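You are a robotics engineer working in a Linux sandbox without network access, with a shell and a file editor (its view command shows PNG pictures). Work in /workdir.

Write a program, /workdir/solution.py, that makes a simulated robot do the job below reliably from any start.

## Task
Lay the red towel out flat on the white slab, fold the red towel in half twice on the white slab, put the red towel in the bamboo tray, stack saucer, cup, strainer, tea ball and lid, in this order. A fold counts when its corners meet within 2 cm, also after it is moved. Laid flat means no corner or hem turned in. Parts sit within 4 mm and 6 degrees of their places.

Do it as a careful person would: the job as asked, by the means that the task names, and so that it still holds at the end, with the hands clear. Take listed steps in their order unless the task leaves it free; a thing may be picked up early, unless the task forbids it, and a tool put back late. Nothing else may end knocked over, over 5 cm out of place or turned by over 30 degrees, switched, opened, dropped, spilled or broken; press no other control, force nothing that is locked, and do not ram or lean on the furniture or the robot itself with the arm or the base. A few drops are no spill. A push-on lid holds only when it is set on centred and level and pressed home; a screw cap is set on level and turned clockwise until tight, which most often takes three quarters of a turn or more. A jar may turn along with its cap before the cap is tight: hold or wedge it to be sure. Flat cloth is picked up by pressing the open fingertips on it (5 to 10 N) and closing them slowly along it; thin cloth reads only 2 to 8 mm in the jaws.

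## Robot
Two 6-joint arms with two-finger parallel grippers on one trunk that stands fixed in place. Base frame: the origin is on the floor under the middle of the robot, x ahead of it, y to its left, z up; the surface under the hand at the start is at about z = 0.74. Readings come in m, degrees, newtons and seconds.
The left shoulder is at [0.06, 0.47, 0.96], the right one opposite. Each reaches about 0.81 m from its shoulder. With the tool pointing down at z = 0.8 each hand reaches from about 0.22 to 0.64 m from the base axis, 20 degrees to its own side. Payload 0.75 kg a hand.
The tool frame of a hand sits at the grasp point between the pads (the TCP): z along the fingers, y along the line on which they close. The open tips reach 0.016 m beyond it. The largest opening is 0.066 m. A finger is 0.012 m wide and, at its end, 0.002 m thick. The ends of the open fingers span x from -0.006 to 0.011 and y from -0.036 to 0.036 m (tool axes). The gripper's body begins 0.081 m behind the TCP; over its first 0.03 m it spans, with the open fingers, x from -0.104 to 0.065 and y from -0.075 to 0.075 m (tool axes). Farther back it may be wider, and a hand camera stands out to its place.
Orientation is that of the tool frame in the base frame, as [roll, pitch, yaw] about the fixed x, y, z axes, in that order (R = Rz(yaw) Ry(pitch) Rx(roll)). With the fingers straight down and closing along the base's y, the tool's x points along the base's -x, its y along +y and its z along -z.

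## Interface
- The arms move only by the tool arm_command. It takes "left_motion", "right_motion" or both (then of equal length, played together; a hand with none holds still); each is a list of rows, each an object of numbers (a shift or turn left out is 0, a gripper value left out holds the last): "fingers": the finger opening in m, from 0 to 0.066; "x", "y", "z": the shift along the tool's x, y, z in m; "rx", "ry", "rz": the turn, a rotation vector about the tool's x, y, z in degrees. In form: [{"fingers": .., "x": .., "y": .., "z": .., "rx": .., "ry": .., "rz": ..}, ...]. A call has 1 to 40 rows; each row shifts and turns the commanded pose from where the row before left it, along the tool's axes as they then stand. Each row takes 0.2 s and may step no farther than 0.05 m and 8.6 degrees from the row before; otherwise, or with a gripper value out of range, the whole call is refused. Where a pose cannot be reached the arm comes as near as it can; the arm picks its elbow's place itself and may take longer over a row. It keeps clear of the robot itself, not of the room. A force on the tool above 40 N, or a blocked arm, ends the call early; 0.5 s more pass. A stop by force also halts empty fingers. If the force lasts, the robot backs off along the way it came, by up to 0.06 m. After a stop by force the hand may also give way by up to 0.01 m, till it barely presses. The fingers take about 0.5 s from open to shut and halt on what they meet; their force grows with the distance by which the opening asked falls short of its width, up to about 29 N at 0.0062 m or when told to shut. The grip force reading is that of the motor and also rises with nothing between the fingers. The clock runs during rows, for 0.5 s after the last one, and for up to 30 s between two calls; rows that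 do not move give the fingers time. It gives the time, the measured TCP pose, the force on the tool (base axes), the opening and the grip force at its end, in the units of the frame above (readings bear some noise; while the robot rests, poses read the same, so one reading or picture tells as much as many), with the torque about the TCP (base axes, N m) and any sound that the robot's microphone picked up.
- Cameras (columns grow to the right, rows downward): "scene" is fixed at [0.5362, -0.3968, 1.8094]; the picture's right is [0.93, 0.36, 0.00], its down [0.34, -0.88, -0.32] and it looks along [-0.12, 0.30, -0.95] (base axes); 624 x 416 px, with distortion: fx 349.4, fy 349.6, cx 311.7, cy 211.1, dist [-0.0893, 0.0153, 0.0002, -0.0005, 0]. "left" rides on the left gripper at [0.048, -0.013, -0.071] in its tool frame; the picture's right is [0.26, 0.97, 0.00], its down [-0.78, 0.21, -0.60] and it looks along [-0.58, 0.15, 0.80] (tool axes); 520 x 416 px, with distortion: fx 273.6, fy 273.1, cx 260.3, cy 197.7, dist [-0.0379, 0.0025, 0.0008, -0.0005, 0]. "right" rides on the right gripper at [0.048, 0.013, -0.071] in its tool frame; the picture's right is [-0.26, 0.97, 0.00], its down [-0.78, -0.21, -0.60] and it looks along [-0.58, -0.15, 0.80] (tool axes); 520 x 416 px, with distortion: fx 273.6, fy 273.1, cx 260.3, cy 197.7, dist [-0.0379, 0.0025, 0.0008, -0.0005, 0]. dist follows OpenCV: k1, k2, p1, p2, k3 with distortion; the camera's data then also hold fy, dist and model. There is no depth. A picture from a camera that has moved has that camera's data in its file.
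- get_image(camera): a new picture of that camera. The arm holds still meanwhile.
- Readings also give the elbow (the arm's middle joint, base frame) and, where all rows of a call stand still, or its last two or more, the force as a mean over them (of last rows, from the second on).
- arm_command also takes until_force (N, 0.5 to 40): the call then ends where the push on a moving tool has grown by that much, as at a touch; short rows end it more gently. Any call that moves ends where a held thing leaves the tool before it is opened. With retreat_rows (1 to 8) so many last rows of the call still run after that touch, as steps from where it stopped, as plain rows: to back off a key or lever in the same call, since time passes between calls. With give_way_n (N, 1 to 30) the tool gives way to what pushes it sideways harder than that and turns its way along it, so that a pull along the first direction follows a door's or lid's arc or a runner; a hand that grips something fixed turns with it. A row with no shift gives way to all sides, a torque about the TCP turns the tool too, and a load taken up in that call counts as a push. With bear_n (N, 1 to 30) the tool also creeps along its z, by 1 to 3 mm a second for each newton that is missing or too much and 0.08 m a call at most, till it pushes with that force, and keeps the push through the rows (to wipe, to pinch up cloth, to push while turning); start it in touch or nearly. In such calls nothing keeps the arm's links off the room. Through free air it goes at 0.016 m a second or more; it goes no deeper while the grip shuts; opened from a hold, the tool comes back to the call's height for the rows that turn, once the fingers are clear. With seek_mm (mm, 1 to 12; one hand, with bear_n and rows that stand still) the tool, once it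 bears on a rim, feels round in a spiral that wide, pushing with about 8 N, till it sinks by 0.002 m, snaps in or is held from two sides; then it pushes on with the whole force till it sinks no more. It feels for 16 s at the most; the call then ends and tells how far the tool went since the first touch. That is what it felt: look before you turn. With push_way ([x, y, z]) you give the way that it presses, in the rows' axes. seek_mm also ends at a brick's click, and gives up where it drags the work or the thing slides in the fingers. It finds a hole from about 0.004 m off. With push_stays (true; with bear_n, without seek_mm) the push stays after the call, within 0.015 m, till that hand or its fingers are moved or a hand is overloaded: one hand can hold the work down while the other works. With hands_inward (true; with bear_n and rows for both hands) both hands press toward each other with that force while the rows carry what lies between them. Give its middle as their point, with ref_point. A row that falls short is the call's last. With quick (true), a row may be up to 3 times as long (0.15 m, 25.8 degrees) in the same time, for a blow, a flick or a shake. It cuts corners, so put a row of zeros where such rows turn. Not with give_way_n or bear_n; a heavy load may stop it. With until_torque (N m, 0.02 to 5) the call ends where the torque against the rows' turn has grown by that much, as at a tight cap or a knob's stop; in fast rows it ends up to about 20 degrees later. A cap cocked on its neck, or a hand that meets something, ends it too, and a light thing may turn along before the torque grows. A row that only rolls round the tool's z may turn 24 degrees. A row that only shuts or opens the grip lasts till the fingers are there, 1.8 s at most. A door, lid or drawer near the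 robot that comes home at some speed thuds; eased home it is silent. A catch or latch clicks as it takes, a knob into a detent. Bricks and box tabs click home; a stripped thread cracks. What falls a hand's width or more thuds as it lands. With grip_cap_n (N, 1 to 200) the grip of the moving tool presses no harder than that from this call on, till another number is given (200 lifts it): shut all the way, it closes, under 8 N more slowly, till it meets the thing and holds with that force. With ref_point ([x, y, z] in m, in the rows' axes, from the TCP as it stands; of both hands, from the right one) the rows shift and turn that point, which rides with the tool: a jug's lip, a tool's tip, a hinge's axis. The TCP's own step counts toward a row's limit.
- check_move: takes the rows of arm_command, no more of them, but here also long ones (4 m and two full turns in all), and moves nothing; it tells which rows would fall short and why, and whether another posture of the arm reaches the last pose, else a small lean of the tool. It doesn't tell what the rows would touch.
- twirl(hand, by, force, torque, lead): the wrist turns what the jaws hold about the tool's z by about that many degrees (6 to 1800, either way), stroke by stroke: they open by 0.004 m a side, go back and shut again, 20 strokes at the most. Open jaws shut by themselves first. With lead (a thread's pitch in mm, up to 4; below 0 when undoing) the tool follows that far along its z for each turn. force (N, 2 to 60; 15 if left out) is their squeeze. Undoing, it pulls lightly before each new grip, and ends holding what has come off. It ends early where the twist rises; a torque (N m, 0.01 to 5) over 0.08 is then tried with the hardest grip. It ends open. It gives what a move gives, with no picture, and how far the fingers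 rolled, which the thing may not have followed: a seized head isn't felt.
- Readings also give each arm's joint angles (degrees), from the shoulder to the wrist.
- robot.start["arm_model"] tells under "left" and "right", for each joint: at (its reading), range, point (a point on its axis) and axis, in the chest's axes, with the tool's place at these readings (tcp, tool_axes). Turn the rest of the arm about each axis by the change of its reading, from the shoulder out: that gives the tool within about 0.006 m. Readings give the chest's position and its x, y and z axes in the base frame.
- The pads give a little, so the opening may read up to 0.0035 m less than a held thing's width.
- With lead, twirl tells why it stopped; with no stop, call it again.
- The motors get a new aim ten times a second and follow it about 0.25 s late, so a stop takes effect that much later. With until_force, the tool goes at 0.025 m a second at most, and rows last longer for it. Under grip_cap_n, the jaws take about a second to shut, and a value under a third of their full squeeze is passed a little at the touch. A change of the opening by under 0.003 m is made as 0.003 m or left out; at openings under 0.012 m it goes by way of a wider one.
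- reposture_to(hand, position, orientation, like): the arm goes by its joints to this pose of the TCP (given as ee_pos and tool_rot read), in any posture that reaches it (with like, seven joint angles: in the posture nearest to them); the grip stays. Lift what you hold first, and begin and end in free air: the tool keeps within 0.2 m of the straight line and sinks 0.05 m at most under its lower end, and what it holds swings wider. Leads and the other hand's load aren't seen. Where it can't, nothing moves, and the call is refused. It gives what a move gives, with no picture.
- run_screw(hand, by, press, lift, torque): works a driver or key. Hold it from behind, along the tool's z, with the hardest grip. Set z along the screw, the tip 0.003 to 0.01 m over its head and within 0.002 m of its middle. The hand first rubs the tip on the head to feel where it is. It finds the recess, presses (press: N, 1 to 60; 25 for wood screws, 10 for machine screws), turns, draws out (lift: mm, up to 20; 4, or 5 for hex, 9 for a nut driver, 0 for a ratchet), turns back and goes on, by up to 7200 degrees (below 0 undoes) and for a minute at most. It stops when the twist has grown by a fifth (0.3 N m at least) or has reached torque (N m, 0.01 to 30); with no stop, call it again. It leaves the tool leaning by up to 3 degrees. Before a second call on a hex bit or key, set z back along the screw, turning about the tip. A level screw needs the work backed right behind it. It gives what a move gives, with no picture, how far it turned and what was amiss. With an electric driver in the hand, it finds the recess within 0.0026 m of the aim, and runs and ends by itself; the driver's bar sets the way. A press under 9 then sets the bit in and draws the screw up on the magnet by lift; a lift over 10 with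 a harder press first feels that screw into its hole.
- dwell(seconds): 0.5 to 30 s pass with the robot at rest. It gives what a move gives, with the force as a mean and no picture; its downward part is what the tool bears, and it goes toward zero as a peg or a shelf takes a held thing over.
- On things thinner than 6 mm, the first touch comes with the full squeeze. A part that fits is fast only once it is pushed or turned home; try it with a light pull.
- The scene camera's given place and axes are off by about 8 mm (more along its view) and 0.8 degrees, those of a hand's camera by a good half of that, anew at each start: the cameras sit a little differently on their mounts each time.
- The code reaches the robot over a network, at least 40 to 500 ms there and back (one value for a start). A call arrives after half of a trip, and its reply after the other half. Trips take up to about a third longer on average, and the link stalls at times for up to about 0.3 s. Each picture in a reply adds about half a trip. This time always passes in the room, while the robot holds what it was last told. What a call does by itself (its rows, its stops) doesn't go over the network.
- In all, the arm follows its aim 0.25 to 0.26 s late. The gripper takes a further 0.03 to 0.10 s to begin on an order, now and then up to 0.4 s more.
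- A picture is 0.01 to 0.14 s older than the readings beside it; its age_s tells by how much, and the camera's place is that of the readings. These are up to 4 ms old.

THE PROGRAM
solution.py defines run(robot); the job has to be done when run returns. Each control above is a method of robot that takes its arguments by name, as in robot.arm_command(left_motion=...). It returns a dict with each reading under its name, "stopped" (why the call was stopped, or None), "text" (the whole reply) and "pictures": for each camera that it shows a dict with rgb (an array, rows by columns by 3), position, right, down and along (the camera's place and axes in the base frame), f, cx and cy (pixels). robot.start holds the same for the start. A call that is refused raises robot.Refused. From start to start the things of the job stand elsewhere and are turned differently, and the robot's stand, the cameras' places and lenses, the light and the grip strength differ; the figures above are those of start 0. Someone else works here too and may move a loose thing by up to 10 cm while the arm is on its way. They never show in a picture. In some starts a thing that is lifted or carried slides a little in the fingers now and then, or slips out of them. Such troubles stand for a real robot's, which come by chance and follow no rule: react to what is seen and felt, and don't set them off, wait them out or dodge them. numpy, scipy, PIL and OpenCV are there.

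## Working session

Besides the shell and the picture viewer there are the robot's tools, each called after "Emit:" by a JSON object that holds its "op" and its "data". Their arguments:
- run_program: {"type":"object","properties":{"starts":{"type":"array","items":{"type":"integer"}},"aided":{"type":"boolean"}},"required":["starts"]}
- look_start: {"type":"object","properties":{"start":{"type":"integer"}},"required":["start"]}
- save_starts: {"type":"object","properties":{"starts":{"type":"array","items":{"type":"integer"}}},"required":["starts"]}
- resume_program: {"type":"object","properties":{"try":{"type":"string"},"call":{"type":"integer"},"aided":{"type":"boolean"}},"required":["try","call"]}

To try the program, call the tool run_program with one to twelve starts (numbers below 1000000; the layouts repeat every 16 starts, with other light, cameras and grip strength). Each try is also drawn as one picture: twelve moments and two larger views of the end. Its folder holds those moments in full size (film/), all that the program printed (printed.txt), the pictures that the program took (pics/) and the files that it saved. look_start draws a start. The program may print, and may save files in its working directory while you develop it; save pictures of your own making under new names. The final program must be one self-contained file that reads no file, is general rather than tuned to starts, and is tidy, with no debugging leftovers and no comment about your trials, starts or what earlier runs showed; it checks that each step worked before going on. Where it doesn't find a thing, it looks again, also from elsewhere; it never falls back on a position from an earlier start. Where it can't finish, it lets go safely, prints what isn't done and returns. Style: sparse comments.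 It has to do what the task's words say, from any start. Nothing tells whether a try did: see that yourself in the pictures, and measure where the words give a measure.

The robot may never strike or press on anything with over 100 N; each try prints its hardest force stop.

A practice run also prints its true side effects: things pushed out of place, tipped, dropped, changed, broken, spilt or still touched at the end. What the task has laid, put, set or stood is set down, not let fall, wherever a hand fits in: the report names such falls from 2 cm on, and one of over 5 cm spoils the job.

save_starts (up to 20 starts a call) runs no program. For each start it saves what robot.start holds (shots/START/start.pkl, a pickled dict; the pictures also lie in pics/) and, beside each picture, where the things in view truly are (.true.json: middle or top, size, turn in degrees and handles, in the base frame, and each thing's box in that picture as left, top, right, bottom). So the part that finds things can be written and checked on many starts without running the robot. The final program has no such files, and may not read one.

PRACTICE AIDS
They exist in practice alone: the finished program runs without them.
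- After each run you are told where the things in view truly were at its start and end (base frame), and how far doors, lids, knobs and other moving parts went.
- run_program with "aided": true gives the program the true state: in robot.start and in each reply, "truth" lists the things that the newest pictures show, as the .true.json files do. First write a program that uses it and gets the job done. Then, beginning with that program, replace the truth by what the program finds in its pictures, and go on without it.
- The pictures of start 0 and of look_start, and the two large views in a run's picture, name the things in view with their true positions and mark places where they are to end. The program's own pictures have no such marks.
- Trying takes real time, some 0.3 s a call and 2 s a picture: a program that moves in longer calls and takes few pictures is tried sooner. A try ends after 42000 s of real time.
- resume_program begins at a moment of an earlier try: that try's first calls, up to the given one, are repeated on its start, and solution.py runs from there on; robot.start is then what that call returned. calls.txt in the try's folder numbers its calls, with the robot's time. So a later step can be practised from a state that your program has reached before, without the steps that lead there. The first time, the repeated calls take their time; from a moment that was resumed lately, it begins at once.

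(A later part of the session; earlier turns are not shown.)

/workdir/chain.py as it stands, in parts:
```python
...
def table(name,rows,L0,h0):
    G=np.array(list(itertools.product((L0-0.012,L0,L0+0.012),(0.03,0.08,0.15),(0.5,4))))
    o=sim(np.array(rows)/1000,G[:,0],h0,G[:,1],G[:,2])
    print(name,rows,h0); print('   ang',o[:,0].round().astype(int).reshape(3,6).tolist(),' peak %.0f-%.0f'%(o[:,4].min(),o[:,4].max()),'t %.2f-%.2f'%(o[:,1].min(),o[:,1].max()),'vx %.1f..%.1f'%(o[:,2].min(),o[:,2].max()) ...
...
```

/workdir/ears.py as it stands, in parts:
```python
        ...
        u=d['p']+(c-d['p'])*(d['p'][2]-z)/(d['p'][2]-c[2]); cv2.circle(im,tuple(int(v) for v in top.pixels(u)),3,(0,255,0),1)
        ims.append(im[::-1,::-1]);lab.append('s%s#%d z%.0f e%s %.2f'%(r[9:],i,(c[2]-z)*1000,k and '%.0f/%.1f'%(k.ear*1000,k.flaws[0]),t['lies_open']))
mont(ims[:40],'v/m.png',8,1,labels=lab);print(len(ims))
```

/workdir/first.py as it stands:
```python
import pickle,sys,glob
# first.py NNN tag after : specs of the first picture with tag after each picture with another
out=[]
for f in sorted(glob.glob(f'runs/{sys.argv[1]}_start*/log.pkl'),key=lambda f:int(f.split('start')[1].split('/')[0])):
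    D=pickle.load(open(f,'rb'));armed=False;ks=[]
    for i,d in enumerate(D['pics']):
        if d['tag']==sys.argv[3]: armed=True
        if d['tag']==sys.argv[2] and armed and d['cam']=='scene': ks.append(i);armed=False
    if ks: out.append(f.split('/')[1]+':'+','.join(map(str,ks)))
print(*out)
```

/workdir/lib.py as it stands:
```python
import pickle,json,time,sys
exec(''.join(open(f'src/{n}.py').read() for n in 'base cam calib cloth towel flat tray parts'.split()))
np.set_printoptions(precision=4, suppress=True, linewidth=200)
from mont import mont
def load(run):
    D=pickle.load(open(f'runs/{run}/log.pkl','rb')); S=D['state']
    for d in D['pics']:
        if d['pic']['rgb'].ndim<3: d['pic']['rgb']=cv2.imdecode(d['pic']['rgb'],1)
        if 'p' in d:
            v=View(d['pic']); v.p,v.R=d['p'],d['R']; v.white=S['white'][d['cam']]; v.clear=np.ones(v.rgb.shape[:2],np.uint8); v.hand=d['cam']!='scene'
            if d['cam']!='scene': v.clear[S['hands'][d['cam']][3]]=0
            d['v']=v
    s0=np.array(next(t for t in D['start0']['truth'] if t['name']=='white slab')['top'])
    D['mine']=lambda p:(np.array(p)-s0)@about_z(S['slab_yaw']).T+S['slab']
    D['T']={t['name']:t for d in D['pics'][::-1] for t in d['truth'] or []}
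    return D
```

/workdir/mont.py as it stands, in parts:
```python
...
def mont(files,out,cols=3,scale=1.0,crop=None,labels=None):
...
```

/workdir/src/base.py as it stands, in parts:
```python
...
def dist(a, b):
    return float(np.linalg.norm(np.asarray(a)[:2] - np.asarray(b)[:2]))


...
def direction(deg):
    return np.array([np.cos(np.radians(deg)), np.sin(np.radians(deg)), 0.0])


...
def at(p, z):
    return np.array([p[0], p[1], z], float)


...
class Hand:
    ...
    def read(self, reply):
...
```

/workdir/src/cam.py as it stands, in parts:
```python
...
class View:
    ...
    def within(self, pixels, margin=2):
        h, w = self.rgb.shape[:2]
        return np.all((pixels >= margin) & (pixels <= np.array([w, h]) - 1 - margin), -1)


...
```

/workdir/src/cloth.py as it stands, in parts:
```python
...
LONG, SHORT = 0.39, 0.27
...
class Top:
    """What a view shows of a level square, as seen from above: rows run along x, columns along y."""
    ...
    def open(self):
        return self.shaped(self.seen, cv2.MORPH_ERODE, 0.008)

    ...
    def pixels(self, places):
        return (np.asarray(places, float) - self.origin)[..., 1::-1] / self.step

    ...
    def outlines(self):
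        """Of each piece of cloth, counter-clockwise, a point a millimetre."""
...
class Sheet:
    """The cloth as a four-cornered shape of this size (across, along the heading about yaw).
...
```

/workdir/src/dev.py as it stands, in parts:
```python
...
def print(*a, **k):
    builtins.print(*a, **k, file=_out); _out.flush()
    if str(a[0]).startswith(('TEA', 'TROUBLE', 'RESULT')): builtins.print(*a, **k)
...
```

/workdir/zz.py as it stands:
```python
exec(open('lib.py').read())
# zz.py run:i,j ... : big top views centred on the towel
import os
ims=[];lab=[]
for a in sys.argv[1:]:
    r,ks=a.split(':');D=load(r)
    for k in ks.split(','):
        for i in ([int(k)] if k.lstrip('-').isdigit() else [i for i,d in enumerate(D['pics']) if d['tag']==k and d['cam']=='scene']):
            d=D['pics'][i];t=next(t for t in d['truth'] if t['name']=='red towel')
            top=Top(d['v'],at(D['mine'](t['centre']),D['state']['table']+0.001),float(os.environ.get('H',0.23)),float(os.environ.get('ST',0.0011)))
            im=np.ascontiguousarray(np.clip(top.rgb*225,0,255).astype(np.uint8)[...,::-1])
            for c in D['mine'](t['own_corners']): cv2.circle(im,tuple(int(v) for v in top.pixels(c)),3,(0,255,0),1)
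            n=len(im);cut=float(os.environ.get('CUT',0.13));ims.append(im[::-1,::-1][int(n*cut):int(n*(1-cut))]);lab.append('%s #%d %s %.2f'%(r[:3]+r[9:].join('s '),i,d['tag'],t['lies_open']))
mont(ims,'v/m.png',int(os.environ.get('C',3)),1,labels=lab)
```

View /workdir/v/m.png

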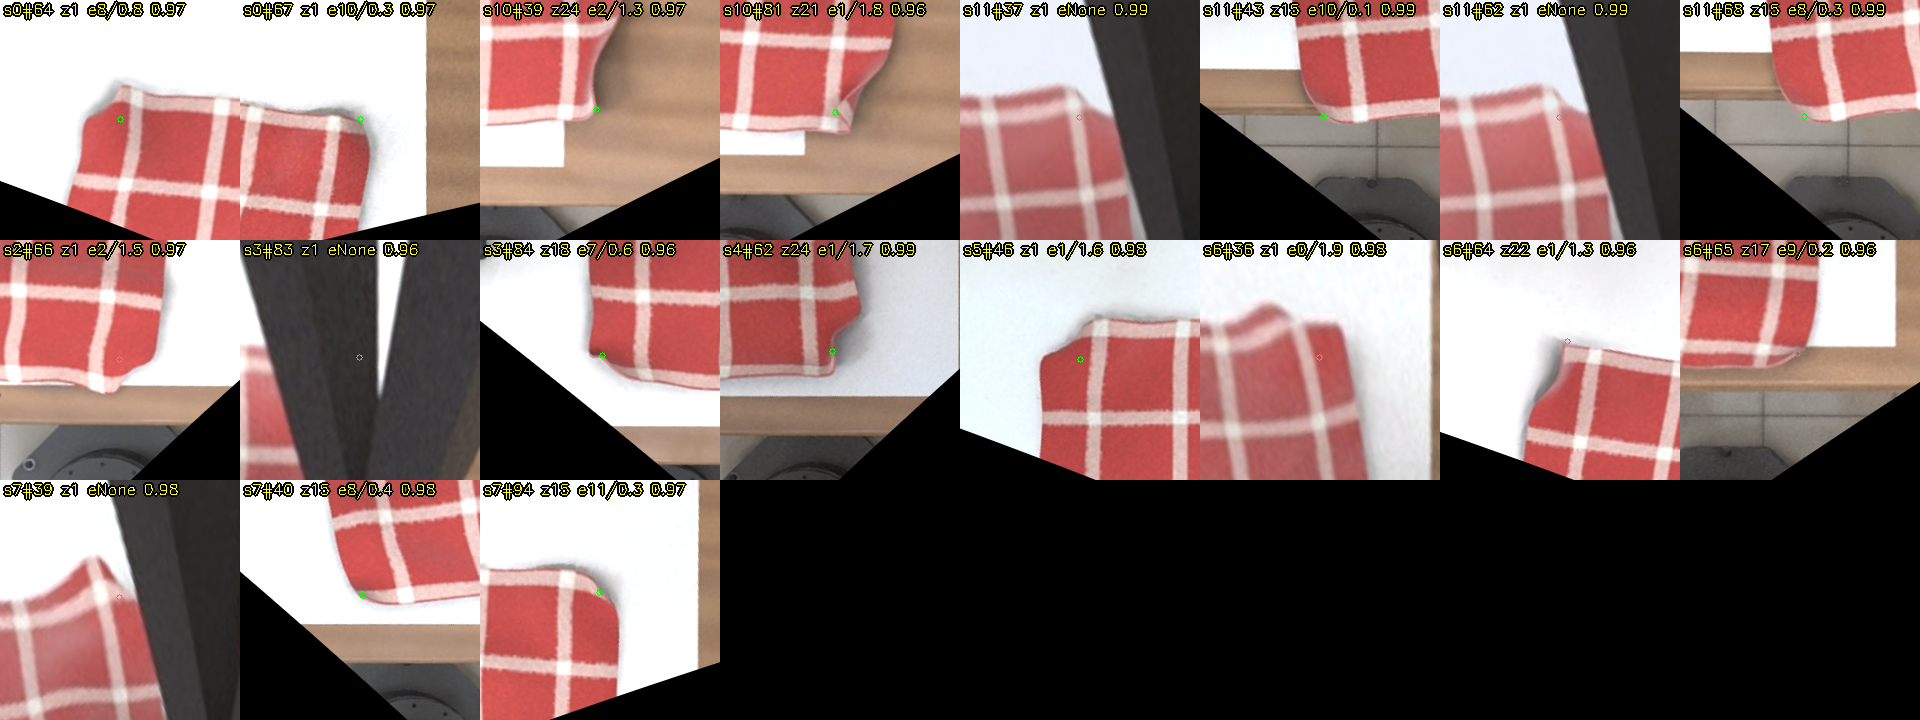

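```bash
cd /workdir && python3 - <<'E'
exec(open('lib.py').read())
ims=[];lab=[]
for s,i in ((0,64),(11,37),(5,46),(6,36),(7,39)):
    D=load(f'133_start{s}');P=D['pics'];z=D['state']['table']
    C=lambda d:D['mine'](next(t for t in d['truth'] if t['name']=='red towel')['own_corners'])
    d=P[i];k=int(np.argmin([dist(c,d['p']+d['R']@[0,0.1,0.18]) for c in C(d)]))
    print(s,'corner',k)
    row=[]
    for j in range(i,12,-1):
        d=P[j]
        try: c=C(d)[k]
        except StopIteration: continue
        if c[2]-z>0.03 or d['tag'] in('square_up','pull'): continue
        if d['tag']=='smooth' and P[j-1]['tag']!='taut': continue
        px=d['v'].pixels(c)
        if not d['v'].within(px): continue
        top=Top(d['v'],c,0.06,0.0005)
        im=np.ascontiguousarray(np.clip(top.rgb*225,0,255).astype(np.uint8)[...,::-1]); cv2.circle(im,(120,120),3,(0,255,0),1)
        row.append((im[::-1,::-1],f's{s}#{j} {d["tag"][:9]} z{(c[2]-z)*1000:.0f}'))
    row=(row+[(0*im,'')]*8)[:7]
    ims+=[r[0] for r in row];lab+=[r[1] for r in row]
mont(ims,'v/m.png',7,1,labels=lab)
E
```

```text
0 corner 3
11 corner 1
5 corner 3
6 corner 1
7 corner 1
```

View /workdir/v/m.png

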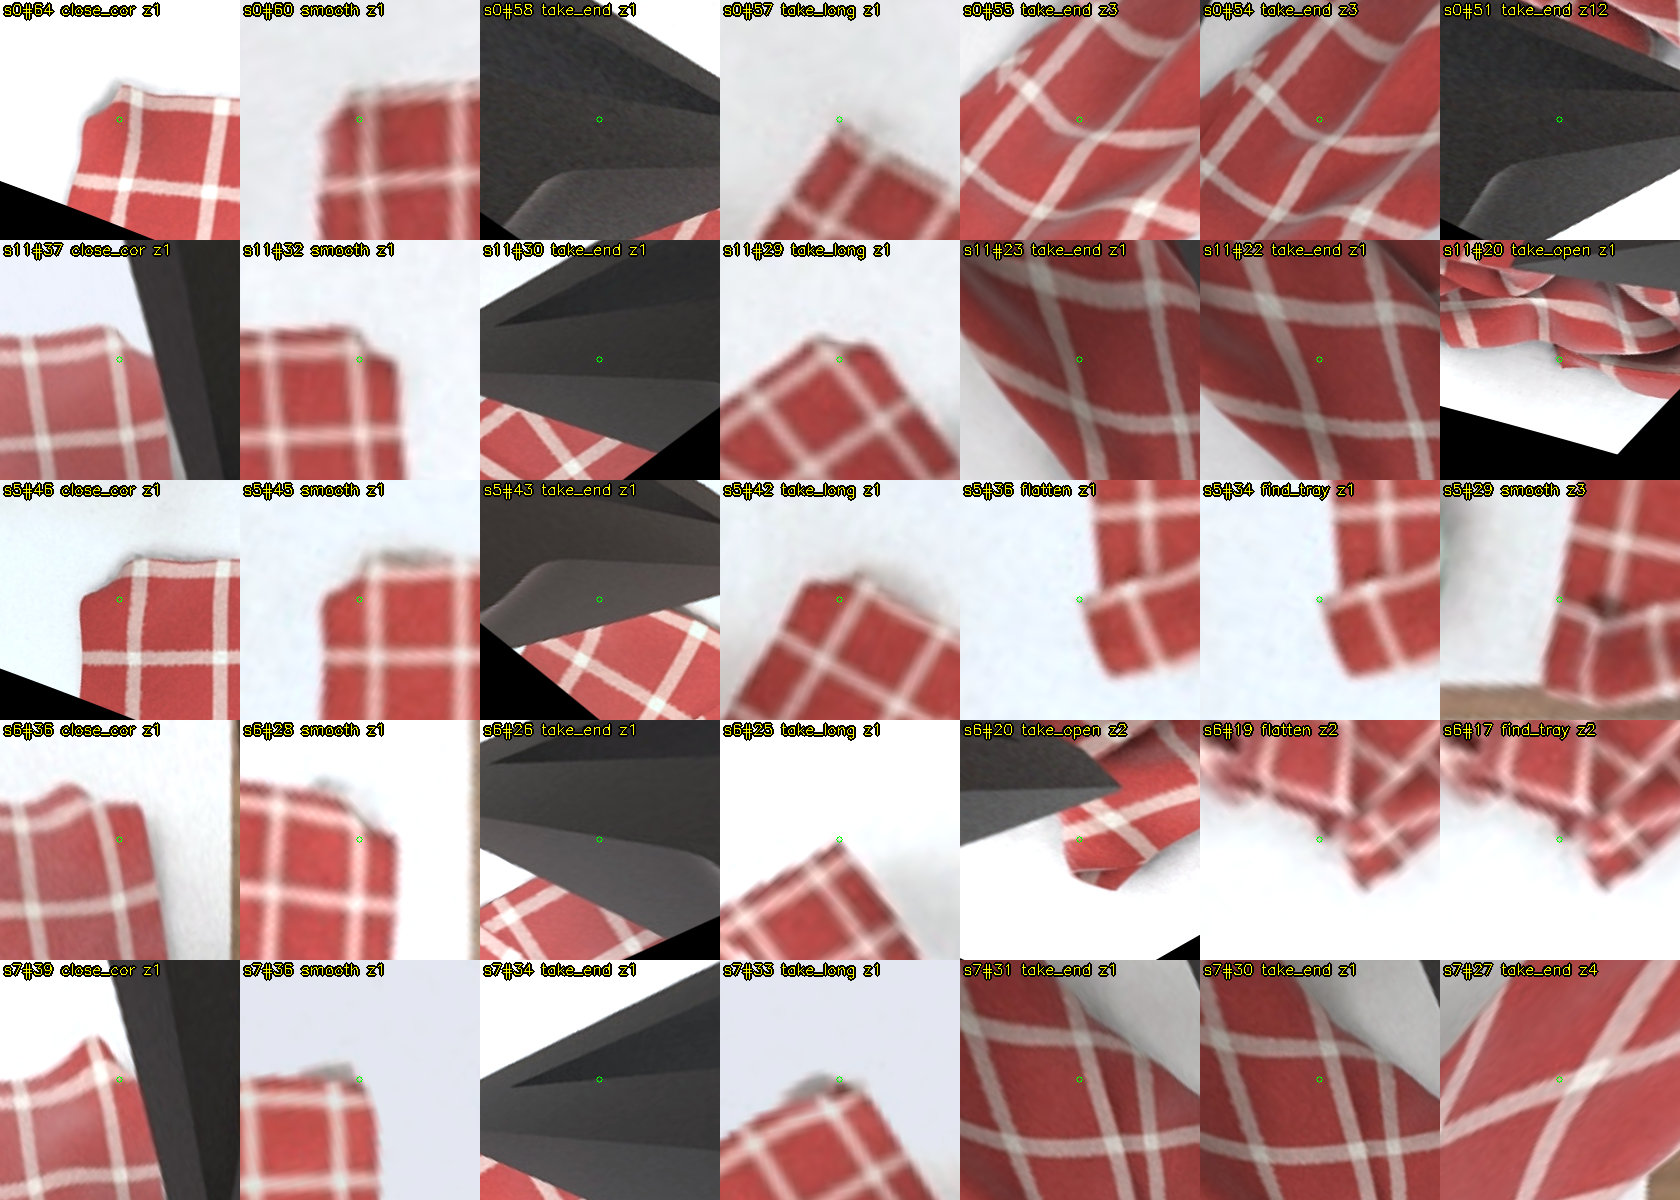

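```bash
cd /workdir && ls -d runs/07[5-9]* runs/08[0-2]* | tr '\n' ' '; python3 - <<'E'
import pickle
D=pickle.load(open('/workdir/runs/077_start0/log.pkl','rb'))
print([(i,d['tag'],d['cam'][0]) for i,d in enumerate(D['pics'])][13:])
E
ls old
```

```text
runs/075_start4 runs/076_start4 runs/077_start0 runs/077_start1 runs/077_start10 runs/077_start11 runs/077_start12 runs/077_start2 runs/077_start3 runs/077_start4 runs/077_start5 runs/077_start6 runs/077_start7 runs/077_start8 runs/078_start0 runs/079_start0 runs/080_start5 runs/081_start0 runs/081_start10 runs/081_start12 runs/081_start2 runs/081_start6 runs/081_start8 runs/082_start12 [(13, '', 's'), (14, 'tray', 'r'), (15, '', 's'), (16, 'tray', 'r'), (17, 'tray', 's'), (18, 'state', 's'), (19, 'hover', 'r'), (20, 'hover', 'l'), (21, 'hover', 'l'), (22, 'taut', 's'), (23, 'diagonal', 's'), (24, 'hover', 'l'), (25, 'taut', 's'), (26, 'state', 's'), (27, 'corner', 'l'), (28, 'corner', 'r'), (29, 'down', 's'), (30, 'state', 's'), (31, 'corner', 'l'), (32, 'corner', 'r'), (33, 'down', 's'), (34, 'state', 's'), (35, 'hover', 'l'), (36, 'hover', 'r'), (37, 'hover', 'r'), (38, 'taut', 's'), (39, 'hover', 'r'), (40, 'hover', 'r'), (41, 'taut', 's'), (42, 'hover', 'r'), (43, 'hover', 'r'), (44, 'taut', 's'), (45, 'diagonal', 's'), (46, 'hover', 'l'), (47, 'taut', 's'), (48, 'state', 's')]
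cloth_v1.py
cloth_v2.py
cloth_v5.py
dev_v1.py
flat_v1.py
flat_v2.py
flat_v3.py
flat_v5.py
fold_v1.py
fold_v10.py
fold_v2.py
fold_v3.py
fold_v4.py
fold_v5.py
fold_v6.py
fold_v7.py
fold_v8.py
fold_v9.py
towel_v1.py
towel_v2.py
towel_v3.py
tray_v1.py
```

```bash
cd /workdir && H=.25 ST=.0016 C=6 CUT=0.1 python3 zz.py $(python3 first.py 077 state diagonal) 2>&1 | tail -3; grep -n "def lay" -A14 old/flat_v1.py | head -50
```

```text
(no output)
```

View /workdir/v/m.png

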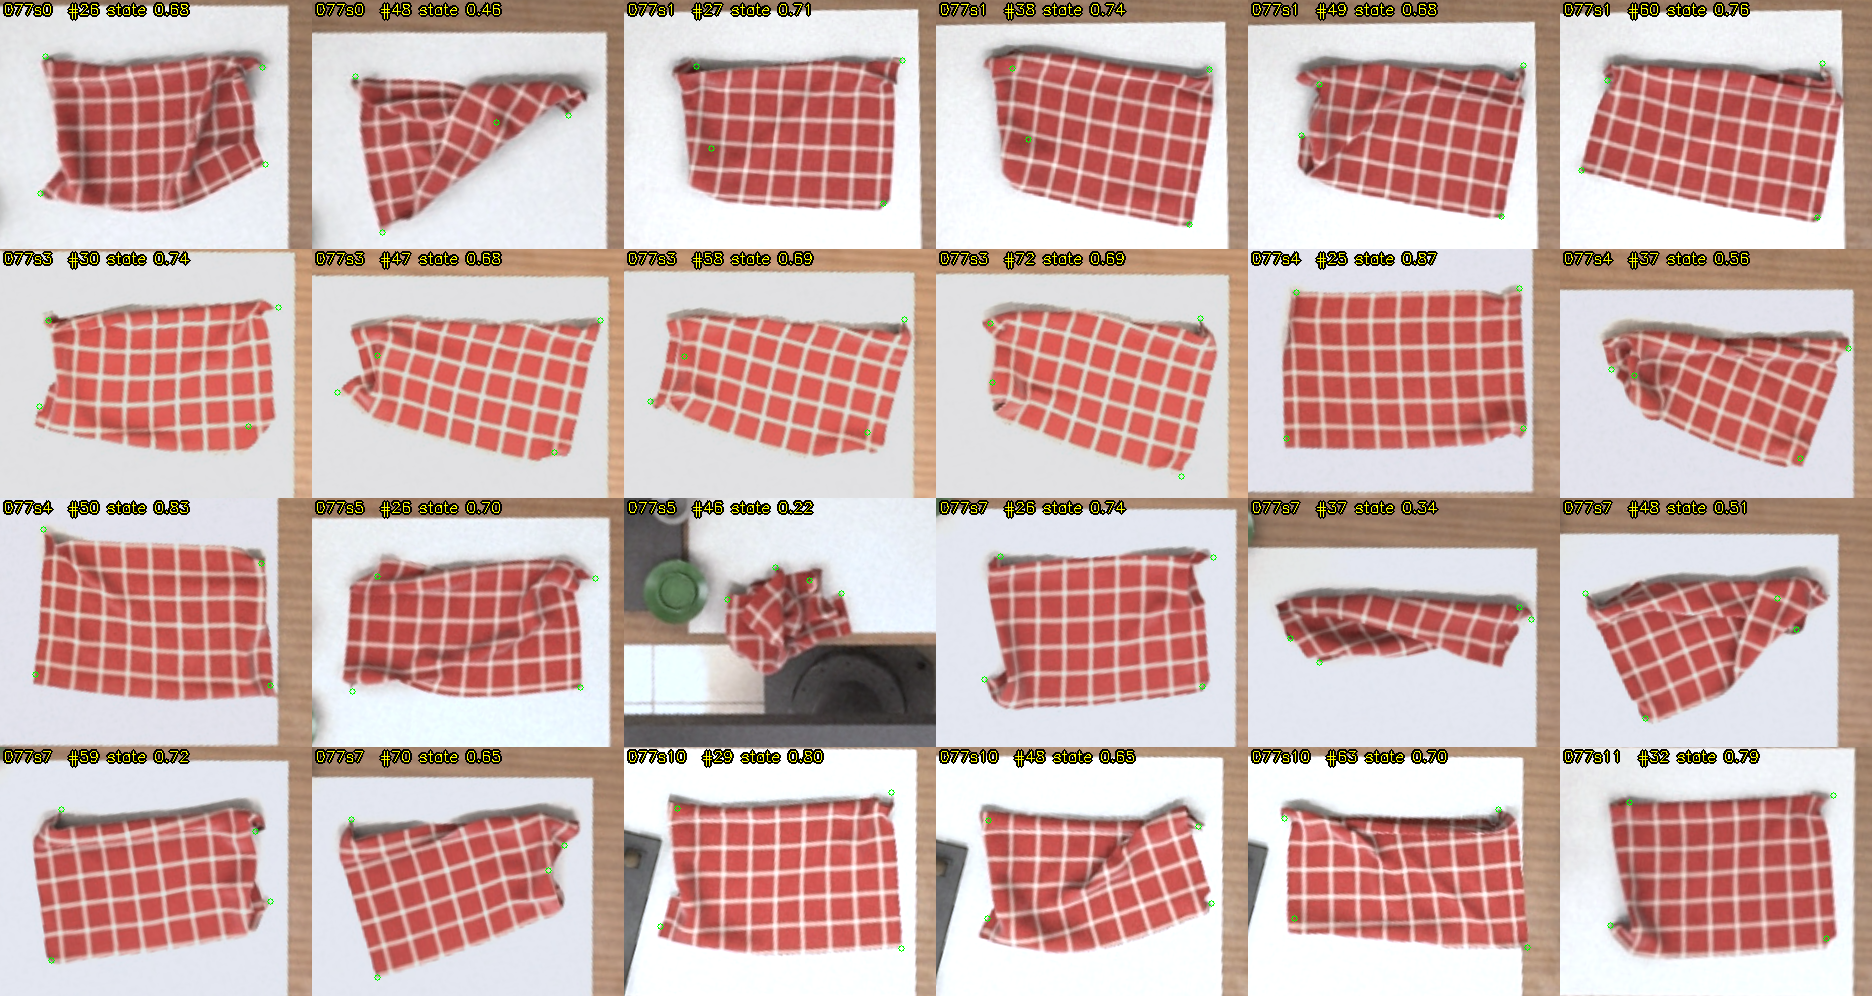

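```bash
cd /workdir && cat chain.py; python3 - <<'E'
import pickle,numpy as np
D=pickle.load(open('/workdir/runs/135_start2/log.pkl','rb'))
for m in D['moves']: print(m['clock'],m['n'],m['o'],m['right']['tip'].round(3),m['right']['F'],m['left']['F'])
E
```

```text
import numpy as np, itertools
def sim(rows, L, h0, tau, damp, curl=30, lg=0.016, T=1.3):
    """rows: list of (dx,dz) per 0.2 s; vectorised over parameter arrays. Gives tip angle (deg, + = trailing) at touchdown, time, tip vx, x"""
    L,tau,damp=map(np.asarray,(L,tau,damp)); B=len(L); n=12; a=(L/n)[:,None]; dt=0.0005
    P=np.zeros((B,n+1,2)); P[:,:,1]=h0-a*np.arange(n+1); Vv=np.zeros_like(P)
    way=np.r_[[[0,0]],np.cumsum(rows,0)]; ts=0.2*np.arange(len(way))
    f1=np.zeros((B,2)); f2=np.zeros((B,2)); out=np.full((B,5),np.nan); w=np.ones(n+1); w[0]=0; peak=np.zeros(B)
    kb=9.81*lg**3/a**4
    for s in range(int(T/dt)):
        t=s*dt; u=np.array([np.interp(t,ts,way[:,k]) for k in (0,1)])
        f1+=(u-f1)*dt/tau[:,None]; f2+=(f1-f2)*dt/0.04
        D2=P[:,2:]-2*P[:,1:-1]+P[:,:-2]+0.01*(Vv[:,2:]-2*Vv[:,1:-1]+Vv[:,:-2]); F=np.zeros_like(P); F[:,2:]-=D2; F[:,1:-1]+=2*D2; F[:,:-2]-=D2
        Vv+=dt*(kb[:,:,None]*F-damp[:,None,None]*Vv); Vv[:,:,1]-=9.81*dt
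        Q=P+dt*Vv; Q[:,0]=f2+[0,h0]
        for it in range(3):
            for o in (0,1):
                i=np.arange(o,n,2); d=Q[:,i+1]-Q[:,i]; l=np.linalg.norm(d,axis=2,keepdims=True); c=d*(1-a[:,:,None]/l)/(w[i]+w[i+1])[None,:,None]
                Q[:,i]+=c*w[i][None,:,None]; Q[:,i+1]-=c*w[i+1][None,:,None]
        Vv=(Q-P)/dt; P=Q
        d=P[:,-1]-P[:,-3]; ang=np.degrees(np.arctan2(-d[:,0],-d[:,1])); peak=np.maximum(peak,np.abs(ang))
        new=np.isnan(out[:,0])&(P[:,:,1].min(1)<0.001)
        out[new]=np.c_[ang,np.full(B,t),Vv[:,-1,0],P[:,-1,0],peak][new]
        if not np.isnan(out[:,0]).any(): break
    return out
def table(name,rows,L0,h0):
    G=np.array(list(itertools.product((L0-0.012,L0,L0+0.012),(0.03,0.08,0.15),(0.5,4))))
    o=sim(np.array(rows)/1000,G[:,0],h0,G[:,1],G[:,2])
    print(name,rows,h0); print('   ang',o[:,0].round().astype(int).reshape(3,6).tolist(),' peak %.0f-%.0f'%(o[:,4].min(),o[:,4].max()),'t %.2f-%.2f'%(o[:,1].min(),o[:,1].max()),'vx %.1f..%.1f'%(o[:,2].min(),o[:,2].max()),'x %.0f..%.0f'%(o[:,3].min()*1e3,o[:,3].max()*1e3))
if __name__=='__main__':
    table('126',[(130,-60),(40,-22)],0.148,0.207)
    table('128',[(130,-60),(23,-10)],0.153,0.163)
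    table('129',[(130,-68),(23,-12)],0.147,0.167)
    table('124',[(115,-55),(20,-9)],0.115,0.142)
    table('mid',[(130,-68),(23,-22)],0.148,0.185)
    table('flat first',[(130,-30),(60,-70)],0.148,0.175)
    table('back',[(-80,0),(100,-50),(40,-50)],0.148,0.18)
    table('back',[(-80,0),(0,0),(100,-70),(30,-30)],0.148,0.18)
    table('back',[(-60,0),(100,-30),(40,-70)],0.148,0.18)
    table('back',[(-100,0),(100,-30),(40,-80)],0.148,0.18)
    table('backonly',[(-140,0),(0,-90),(30,-10)],0.148,0.18)
    table('backonly',[(-140,0),(50,-70),(30,-40)],0.148,0.18)
239.3 15 {} [ 0.268 -0.498  1.028] [ 5.  -1.   1.7] [-4.5 -2.4 -3.7]
243.8 18 {} [ 0.419 -0.189  0.75 ] [1.4 1.2 1.8] [ 1.3 -1.2  2.5]
244.8 2 {'gain': 0.5} [ 0.418 -0.188  0.75 ] [ 2.1  2.1 -4.4] [-0.3  0.6 -3.2]
245.8 2 {'gain': 0.5} [ 0.42  -0.186  0.753] [ 7.2  5.4 -5.6] [ 7.4 -6.6 -4.7]
246.7 2 {'gain': 0.5} [ 0.42  -0.186  0.753] [ 4.4  2.6 -4.1] [ 8.2 -6.6 -4.7]
247.9 3 {'free': False} [ 0.42  -0.184  0.742] [-1.  -2.3  3.4] [-0.1  0.5  2.6]
252.6 8 {'free': False} [ 0.418 -0.184  0.739] [-0.8 -1.   6.7] [-0.5 -0.3  6.1]
254.2 2 {'free': False} [ 0.419 -0.182  0.741] [ 0.4  0.8 -5.7] [ 0.2 -1.8 -4.7]
258.3 16 {} [ 0.523 -0.184  0.885] [-10.   -5.6  -1.1] [-11.    5.9  -0.6]
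260.7 9 {} [ 0.57  -0.16   0.886] [11.3  7.7  1. ] [ 8.1 -7.2  1.8]
262.4 2 {'quick': True} [ 0.407 -0.161  0.797] [ 6.6  9.5 -3. ] [ 7.4 -8.5 -4.2]
264.3 6 {} [ 0.359 -0.163  0.748] [0.  7.3 2.2] [ 1.5 -6.1  2.5]
267.5 12 {'free': False} [ 0.33  -0.175  0.811] [ 3.4  4.4 -5.6] [ 3.6 -5.  -6. ]
271.3 16 {} [ 0.264 -0.505  1.028] [-3.2  0.4 -2.9] [-4.5 -0.5 -3. ]
```

```bash
cd /workdir && python3 - <<'E'
from chain import *
L=0.118
table('now',[(115,-55),(45,-30)],L,0.147)
table('fast',[(135,-45),(60,-60)],L,0.147)
table('fast2',[(130,-65),(50,-45)],L,0.14)
table('back',[(-60,0),(130,-50),(50,-55)],L,0.147)
table('back',[(-100,0),(130,-50),(50,-55)],L,0.147)
table('back',[(-60,0),(120,-80),(60,-30)],L,0.147)
table('back',[(-100,0),(120,-80),(60,-30)],L,0.147)
table('back',[(-140,0),(120,-80),(60,-30)],L,0.147)
table('back',[(-70,0),(-70,0),(120,-80),(60,-30)],L,0.147)
table('back',[(-70,0),(-30,0),(120,-80),(60,-30)],L,0.147)
table('ramp',[(60,-10),(120,-80),(20,-15)],L,0.147)
E
```

```text
now [(115, -55), (45, -30)] 0.147
   ang [[48, 49, 35, 39, 19, 25], [60, 57, 46, 47, 33, 35], [70, 64, 50, 46, 33, 30]]  peak 30-71 t 0.25-0.36 vx 0.2..1.1 x 4..67
fast [(135, -45), (60, -60)] 0.147
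   ang [[50, 53, 36, 40, 18, 27], [62, 61, 49, 50, 34, 37], [72, 67, 57, 54, 41, 41]]  peak 40-82 t 0.29-0.37 vx 0.5..1.2 x 28..99
fast2 [(130, -65), (50, -45)] 0.14
   ang [[67, 66, 52, 53, 36, 39], [77, 71, 58, 56, 41, 40], [-1, -1, -1, -1, 2, 1]]  peak 1-80 t 0.10-0.32 vx -0.0..1.0 x -0..61
back [(-60, 0), (130, -50), (50, -55)] 0.147
   ang [[82, 67, 54, 50, 32, 34], [94, 75, 66, 59, 45, 43], [103, 80, 72, 64, 52, 47]]  peak 48-122 t 0.53-0.58 vx 0.4..1.2 x -34..32
back [(-100, 0), (130, -50), (50, -55)] 0.147
   ang [[112, 73, 65, 53, 39, 37], [138, 86, 75, 61, 49, 45], [149, 93, 84, 68, 56, 51]]  peak 52-149 t 0.55-0.59 vx 0.4..1.3 x -70..-1
back [(-60, 0), (120, -80), (60, -30)] 0.147
   ang [[89, 75, 64, 60, 45, 44], [97, 81, 70, 65, 52, 46], [-14, -26, -13, -21, -2, -12]]  peak 18-118 t 0.33-0.53 vx -0.8..1.0 x -54..-1
back [(-100, 0), (120, -80), (60, -30)] 0.147
   ang [[117, 82, 72, 62, 49, 46], [134, 91, 78, 69, 56, 51], [146, -39, -21, -33, -9, -21]]  peak 29-150 t 0.34-0.55 vx -1.0..1.0 x -80..-29
back [(-140, 0), (120, -80), (60, -30)] 0.147
   ang [[169, 93, 79, 62, 56, 47], [-167, 111, 87, 72, 58, 53], [-170, -47, -25, -43, -16, -29]]  peak 41-180 t 0.36-0.57 vx -1.5..1.1 x -116..-25
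back [(-70, 0), (-70, 0), (120, -80), (60, -30)] 0.147
   ang [[93, 80, 66, 63, 43, 45], [117, 87, 80, 70, 56, 51], [128, 91, 90, 74, 66, 12]]  peak 20-135 t 0.59-0.73 vx -0.4..1.2 x -133..-79
back [(-70, 0), (-30, 0), (120, -80), (60, -30)] 0.147
   ang [[78, 74, 57, 59, 38, 42], [96, 82, 72, 66, 52, 48], [107, 86, 81, 68, 60, 40]]  peak 40-110 t 0.65-0.72 vx 0.1..1.2 x -108..-51
ramp [(60, -10), (120, -80), (20, -15)] 0.147
   ang [[8, 34, 18, 35, 20, 31], [9, 18, 12, 24, 14, 25], [26, 24, 19, 20, 13, 17]]  peak 17-36 t 0.30-0.46 vx 0.3..0.6 x 25..81
```

```bash
cd /workdir && python3 - <<'E'
from chain import *
L=0.255
table('now',[(115,-42),(110,-70),(50,-50)],L,0.292)
table('back',[(-60,0),(-60,0),(120,-40),(120,-80),(50,-70)],L,0.292)
table('back',[(-80,0),(-80,0),(120,-40),(110,-90),(50,-80)],L,0.292)
table('back',[(-80,5),(-80,5),(120,-65),(105,-100),(50,-60)],L,0.292)
table('back',[(-110,10),(-110,10),(120,-65),(105,-100),(50,-70)],L,0.292)
L=0.215
table('diag',[(115,-45),(110,-70),(50,-50)],L,0.25)
table('diag',[(-50,0),(-50,0),(120,-60),(105,-95),(50,-45)],L,0.26)
table('diag',[(-70,0),(-70,0),(120,-60),(105,-95),(50,-45)],L,0.26)
L=0.15
table('f2 now',[(125,-60),(65,-55)],L,0.18)
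table('f2',[(-70,0),(125,-70),(65,-55)],L,0.18)
table('f2',[(-50,0),(-40,0),(125,-70),(65,-55)],L,0.18)
E
```

```text
now [(115, -42), (110, -70), (50, -50)] 0.292
   ang [[59, 48, 45, 40, 32, 31], [67, 55, 52, 44, 38, 33], [71, 54, 51, 37, 35, 26]]  peak 26-72 t 0.34-0.46 vx 0.2..1.0 x 5..76
back [(-60, 0), (-60, 0), (120, -40), (120, -80), (50, -70)] 0.292
   ang [[65, 49, 55, 46, 43, 39], [69, 54, 57, 49, 46, 41], [77, 61, 61, 54, 49, 43]]  peak 43-115 t 0.82-0.89 vx 0.4..1.5 x -109..-37
back [(-80, 0), (-80, 0), (120, -40), (110, -90), (50, -80)] 0.292
   ang [[77, 55, 65, 50, 50, 42], [79, 60, 65, 53, 51, 44], [84, 66, 67, 58, 53, 46]]  peak 46-128 t 0.83-0.89 vx 0.3..1.4 x -157..-84
back [(-80, 5), (-80, 5), (120, -65), (105, -100), (50, -60)] 0.292
   ang [[89, 69, 72, 59, 55, 46], [95, 76, 73, 63, 57, 48], [107, 83, 77, 67, 60, 8]]  peak 21-134 t 0.69-0.87 vx -0.5..1.3 x -172..-102
back [(-110, 10), (-110, 10), (120, -65), (105, -100), (50, -70)] 0.292
   ang [[97, 64, 80, 57, 60, 46], [97, 70, 77, 60, 60, 49], [104, 77, 76, 65, 60, 51]]  peak 51-151 t 0.83-0.90 vx 0.3..1.4 x -225..-142
diag [(115, -45), (110, -70), (50, -50)] 0.25
   ang [[58, 49, 44, 41, 30, 31], [67, 56, 51, 45, 37, 34], [73, 59, 52, 42, 35, 28]]  peak 28-73 t 0.33-0.43 vx 0.2..1.0 x 5..75
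diag [(-50, 0), (-50, 0), (120, -60), (105, -95), (50, -45)] 0.26
   ang [[86, 65, 67, 55, 49, 43], [88, 70, 70, 59, 53, 45], [92, 75, 73, 61, 56, 43]]  peak 43-110 t 0.77-0.83 vx 0.2..1.2 x -99..-30
diag [(-70, 0), (-70, 0), (120, -60), (105, -95), (50, -45)] 0.26
   ang [[98, 66, 74, 57, 53, 45], [96, 70, 76, 60, 57, 47], [96, 75, 77, 63, 60, 47]]  peak 47-120 t 0.79-0.85 vx 0.3..1.3 x -139..-62
f2 now [(125, -60), (65, -55)] 0.18
   ang [[63, 60, 49, 49, 33, 36], [74, 67, 56, 53, 40, 39], [80, 70, 46, 22, 25, 19]]  peak 19-80 t 0.22-0.36 vx 0.0..1.0 x -1..70
f2 [(-70, 0), (125, -70), (65, -55)] 0.18
   ang [[109, 80, 69, 61, 46, 45], [121, 87, 78, 69, 55, 49], [127, -27, -15, -24, -6, -15]]  peak 21-133 t 0.35-0.57 vx -0.7..0.9 x -51..11
f2 [(-50, 0), (-40, 0), (125, -70), (65, -55)] 0.18
   ang [[88, 75, 68, 61, 47, 45], [100, 80, 76, 66, 56, 49], [109, 84, 82, 68, 62, 12]]  peak 14-116 t 0.62-0.76 vx -0.2..1.2 x -88..-13
```

```bash
cd /workdir && cat > wid.py <<'E'
exec(open('lib.py').read())
import glob,builtins,io,contextlib
def spans(top,yaw):
    out=[]
    line=max(top.outlines(),key=len)
    for k in (0,1):
        a,b=line@direction(yaw+90*k),line@direction(yaw+90*(1-k))
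        out.append([round(np.ptp(a[np.abs(b-c)<0.008])*1000) for c in np.linspace(b.max()-0.022,b.min()+0.022,4)])
    return out
for r in sys.argv[1:]:
  for f in sorted(glob.glob(f'runs/{r}*')):
    D=load(f[5:])
    for i,d in enumerate(D['pics']):
        if d['tag']=='folded' and d['cam']=='scene':
            t=next(t for t in d['truth'] if t['name']=='red towel');c=D['mine'](t['own_corners'])
            top=Top(d['v'],at(D['mine'](t['centre']),D['state']['table']+0.001),0.3,0.002)
            with contextlib.redirect_stdout(io.StringIO()): s=Sheet(top,(LONG,SHORT/2),0)
            dd=lambda a,b:round(np.linalg.norm(c[a]-c[b])*1000)
            print(f[5:],i,spans(top,s.yaw),'T',[v for v in (dd(0,3),dd(1,2),dd(0,1),dd(2,3)) if v<250],t['lies_open'],t['top_z'])
E
python3 wid.py 124 129 134 135 133_start2 133_start7
```

```text
129_start1 4 [[141, 140, 142, 141], [394, 394, 394, 396]] T [4, 4] 0.52 0.75
129_start1 17 [[142, 141, 139, 146], [203, 201, 205, 205]] T [2, 22, 24, 6] 0.26 0.764
129_start1 30 [[142, 140, 140, 143], [202, 202, 201, 202]] T [1, 3, 5, 4] 0.26 0.763
134_start4 12 [[150, 141, 137, 138], [395, 400, 398, 396]] T [9, 36] 0.52 0.756
135_start2 12 [[139, 142, 142, 141], [398, 398, 402, 402]] T [5, 5] 0.51 0.751
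133_start2 46 [[120, 138, 142, 140], [394, 394, 398, 396]] T [12, 66] 0.51 0.776
133_start2 83 [[142, 144, 142, 142], [400, 398, 396, 396]] T [18, 15] 0.5 0.757
133_start2 94 [[141, 146, 143, 144], [214, 214, 214, 216]] T [5, 6, 33, 31] 0.28 0.76
133_start7 55 [[136, 138, 139, 140], [394, 391, 394, 397]] T [6, 13] 0.51 0.757
133_start7 66 [[142, 146, 141, 142], [193, 207, 204, 198]] T [37, 18, 28, 23] 0.27 0.775
133_start7 113 [[120, 136, 140, 147], [378, 394, 380, 370]] T [47, 46] 0.49 0.773
```

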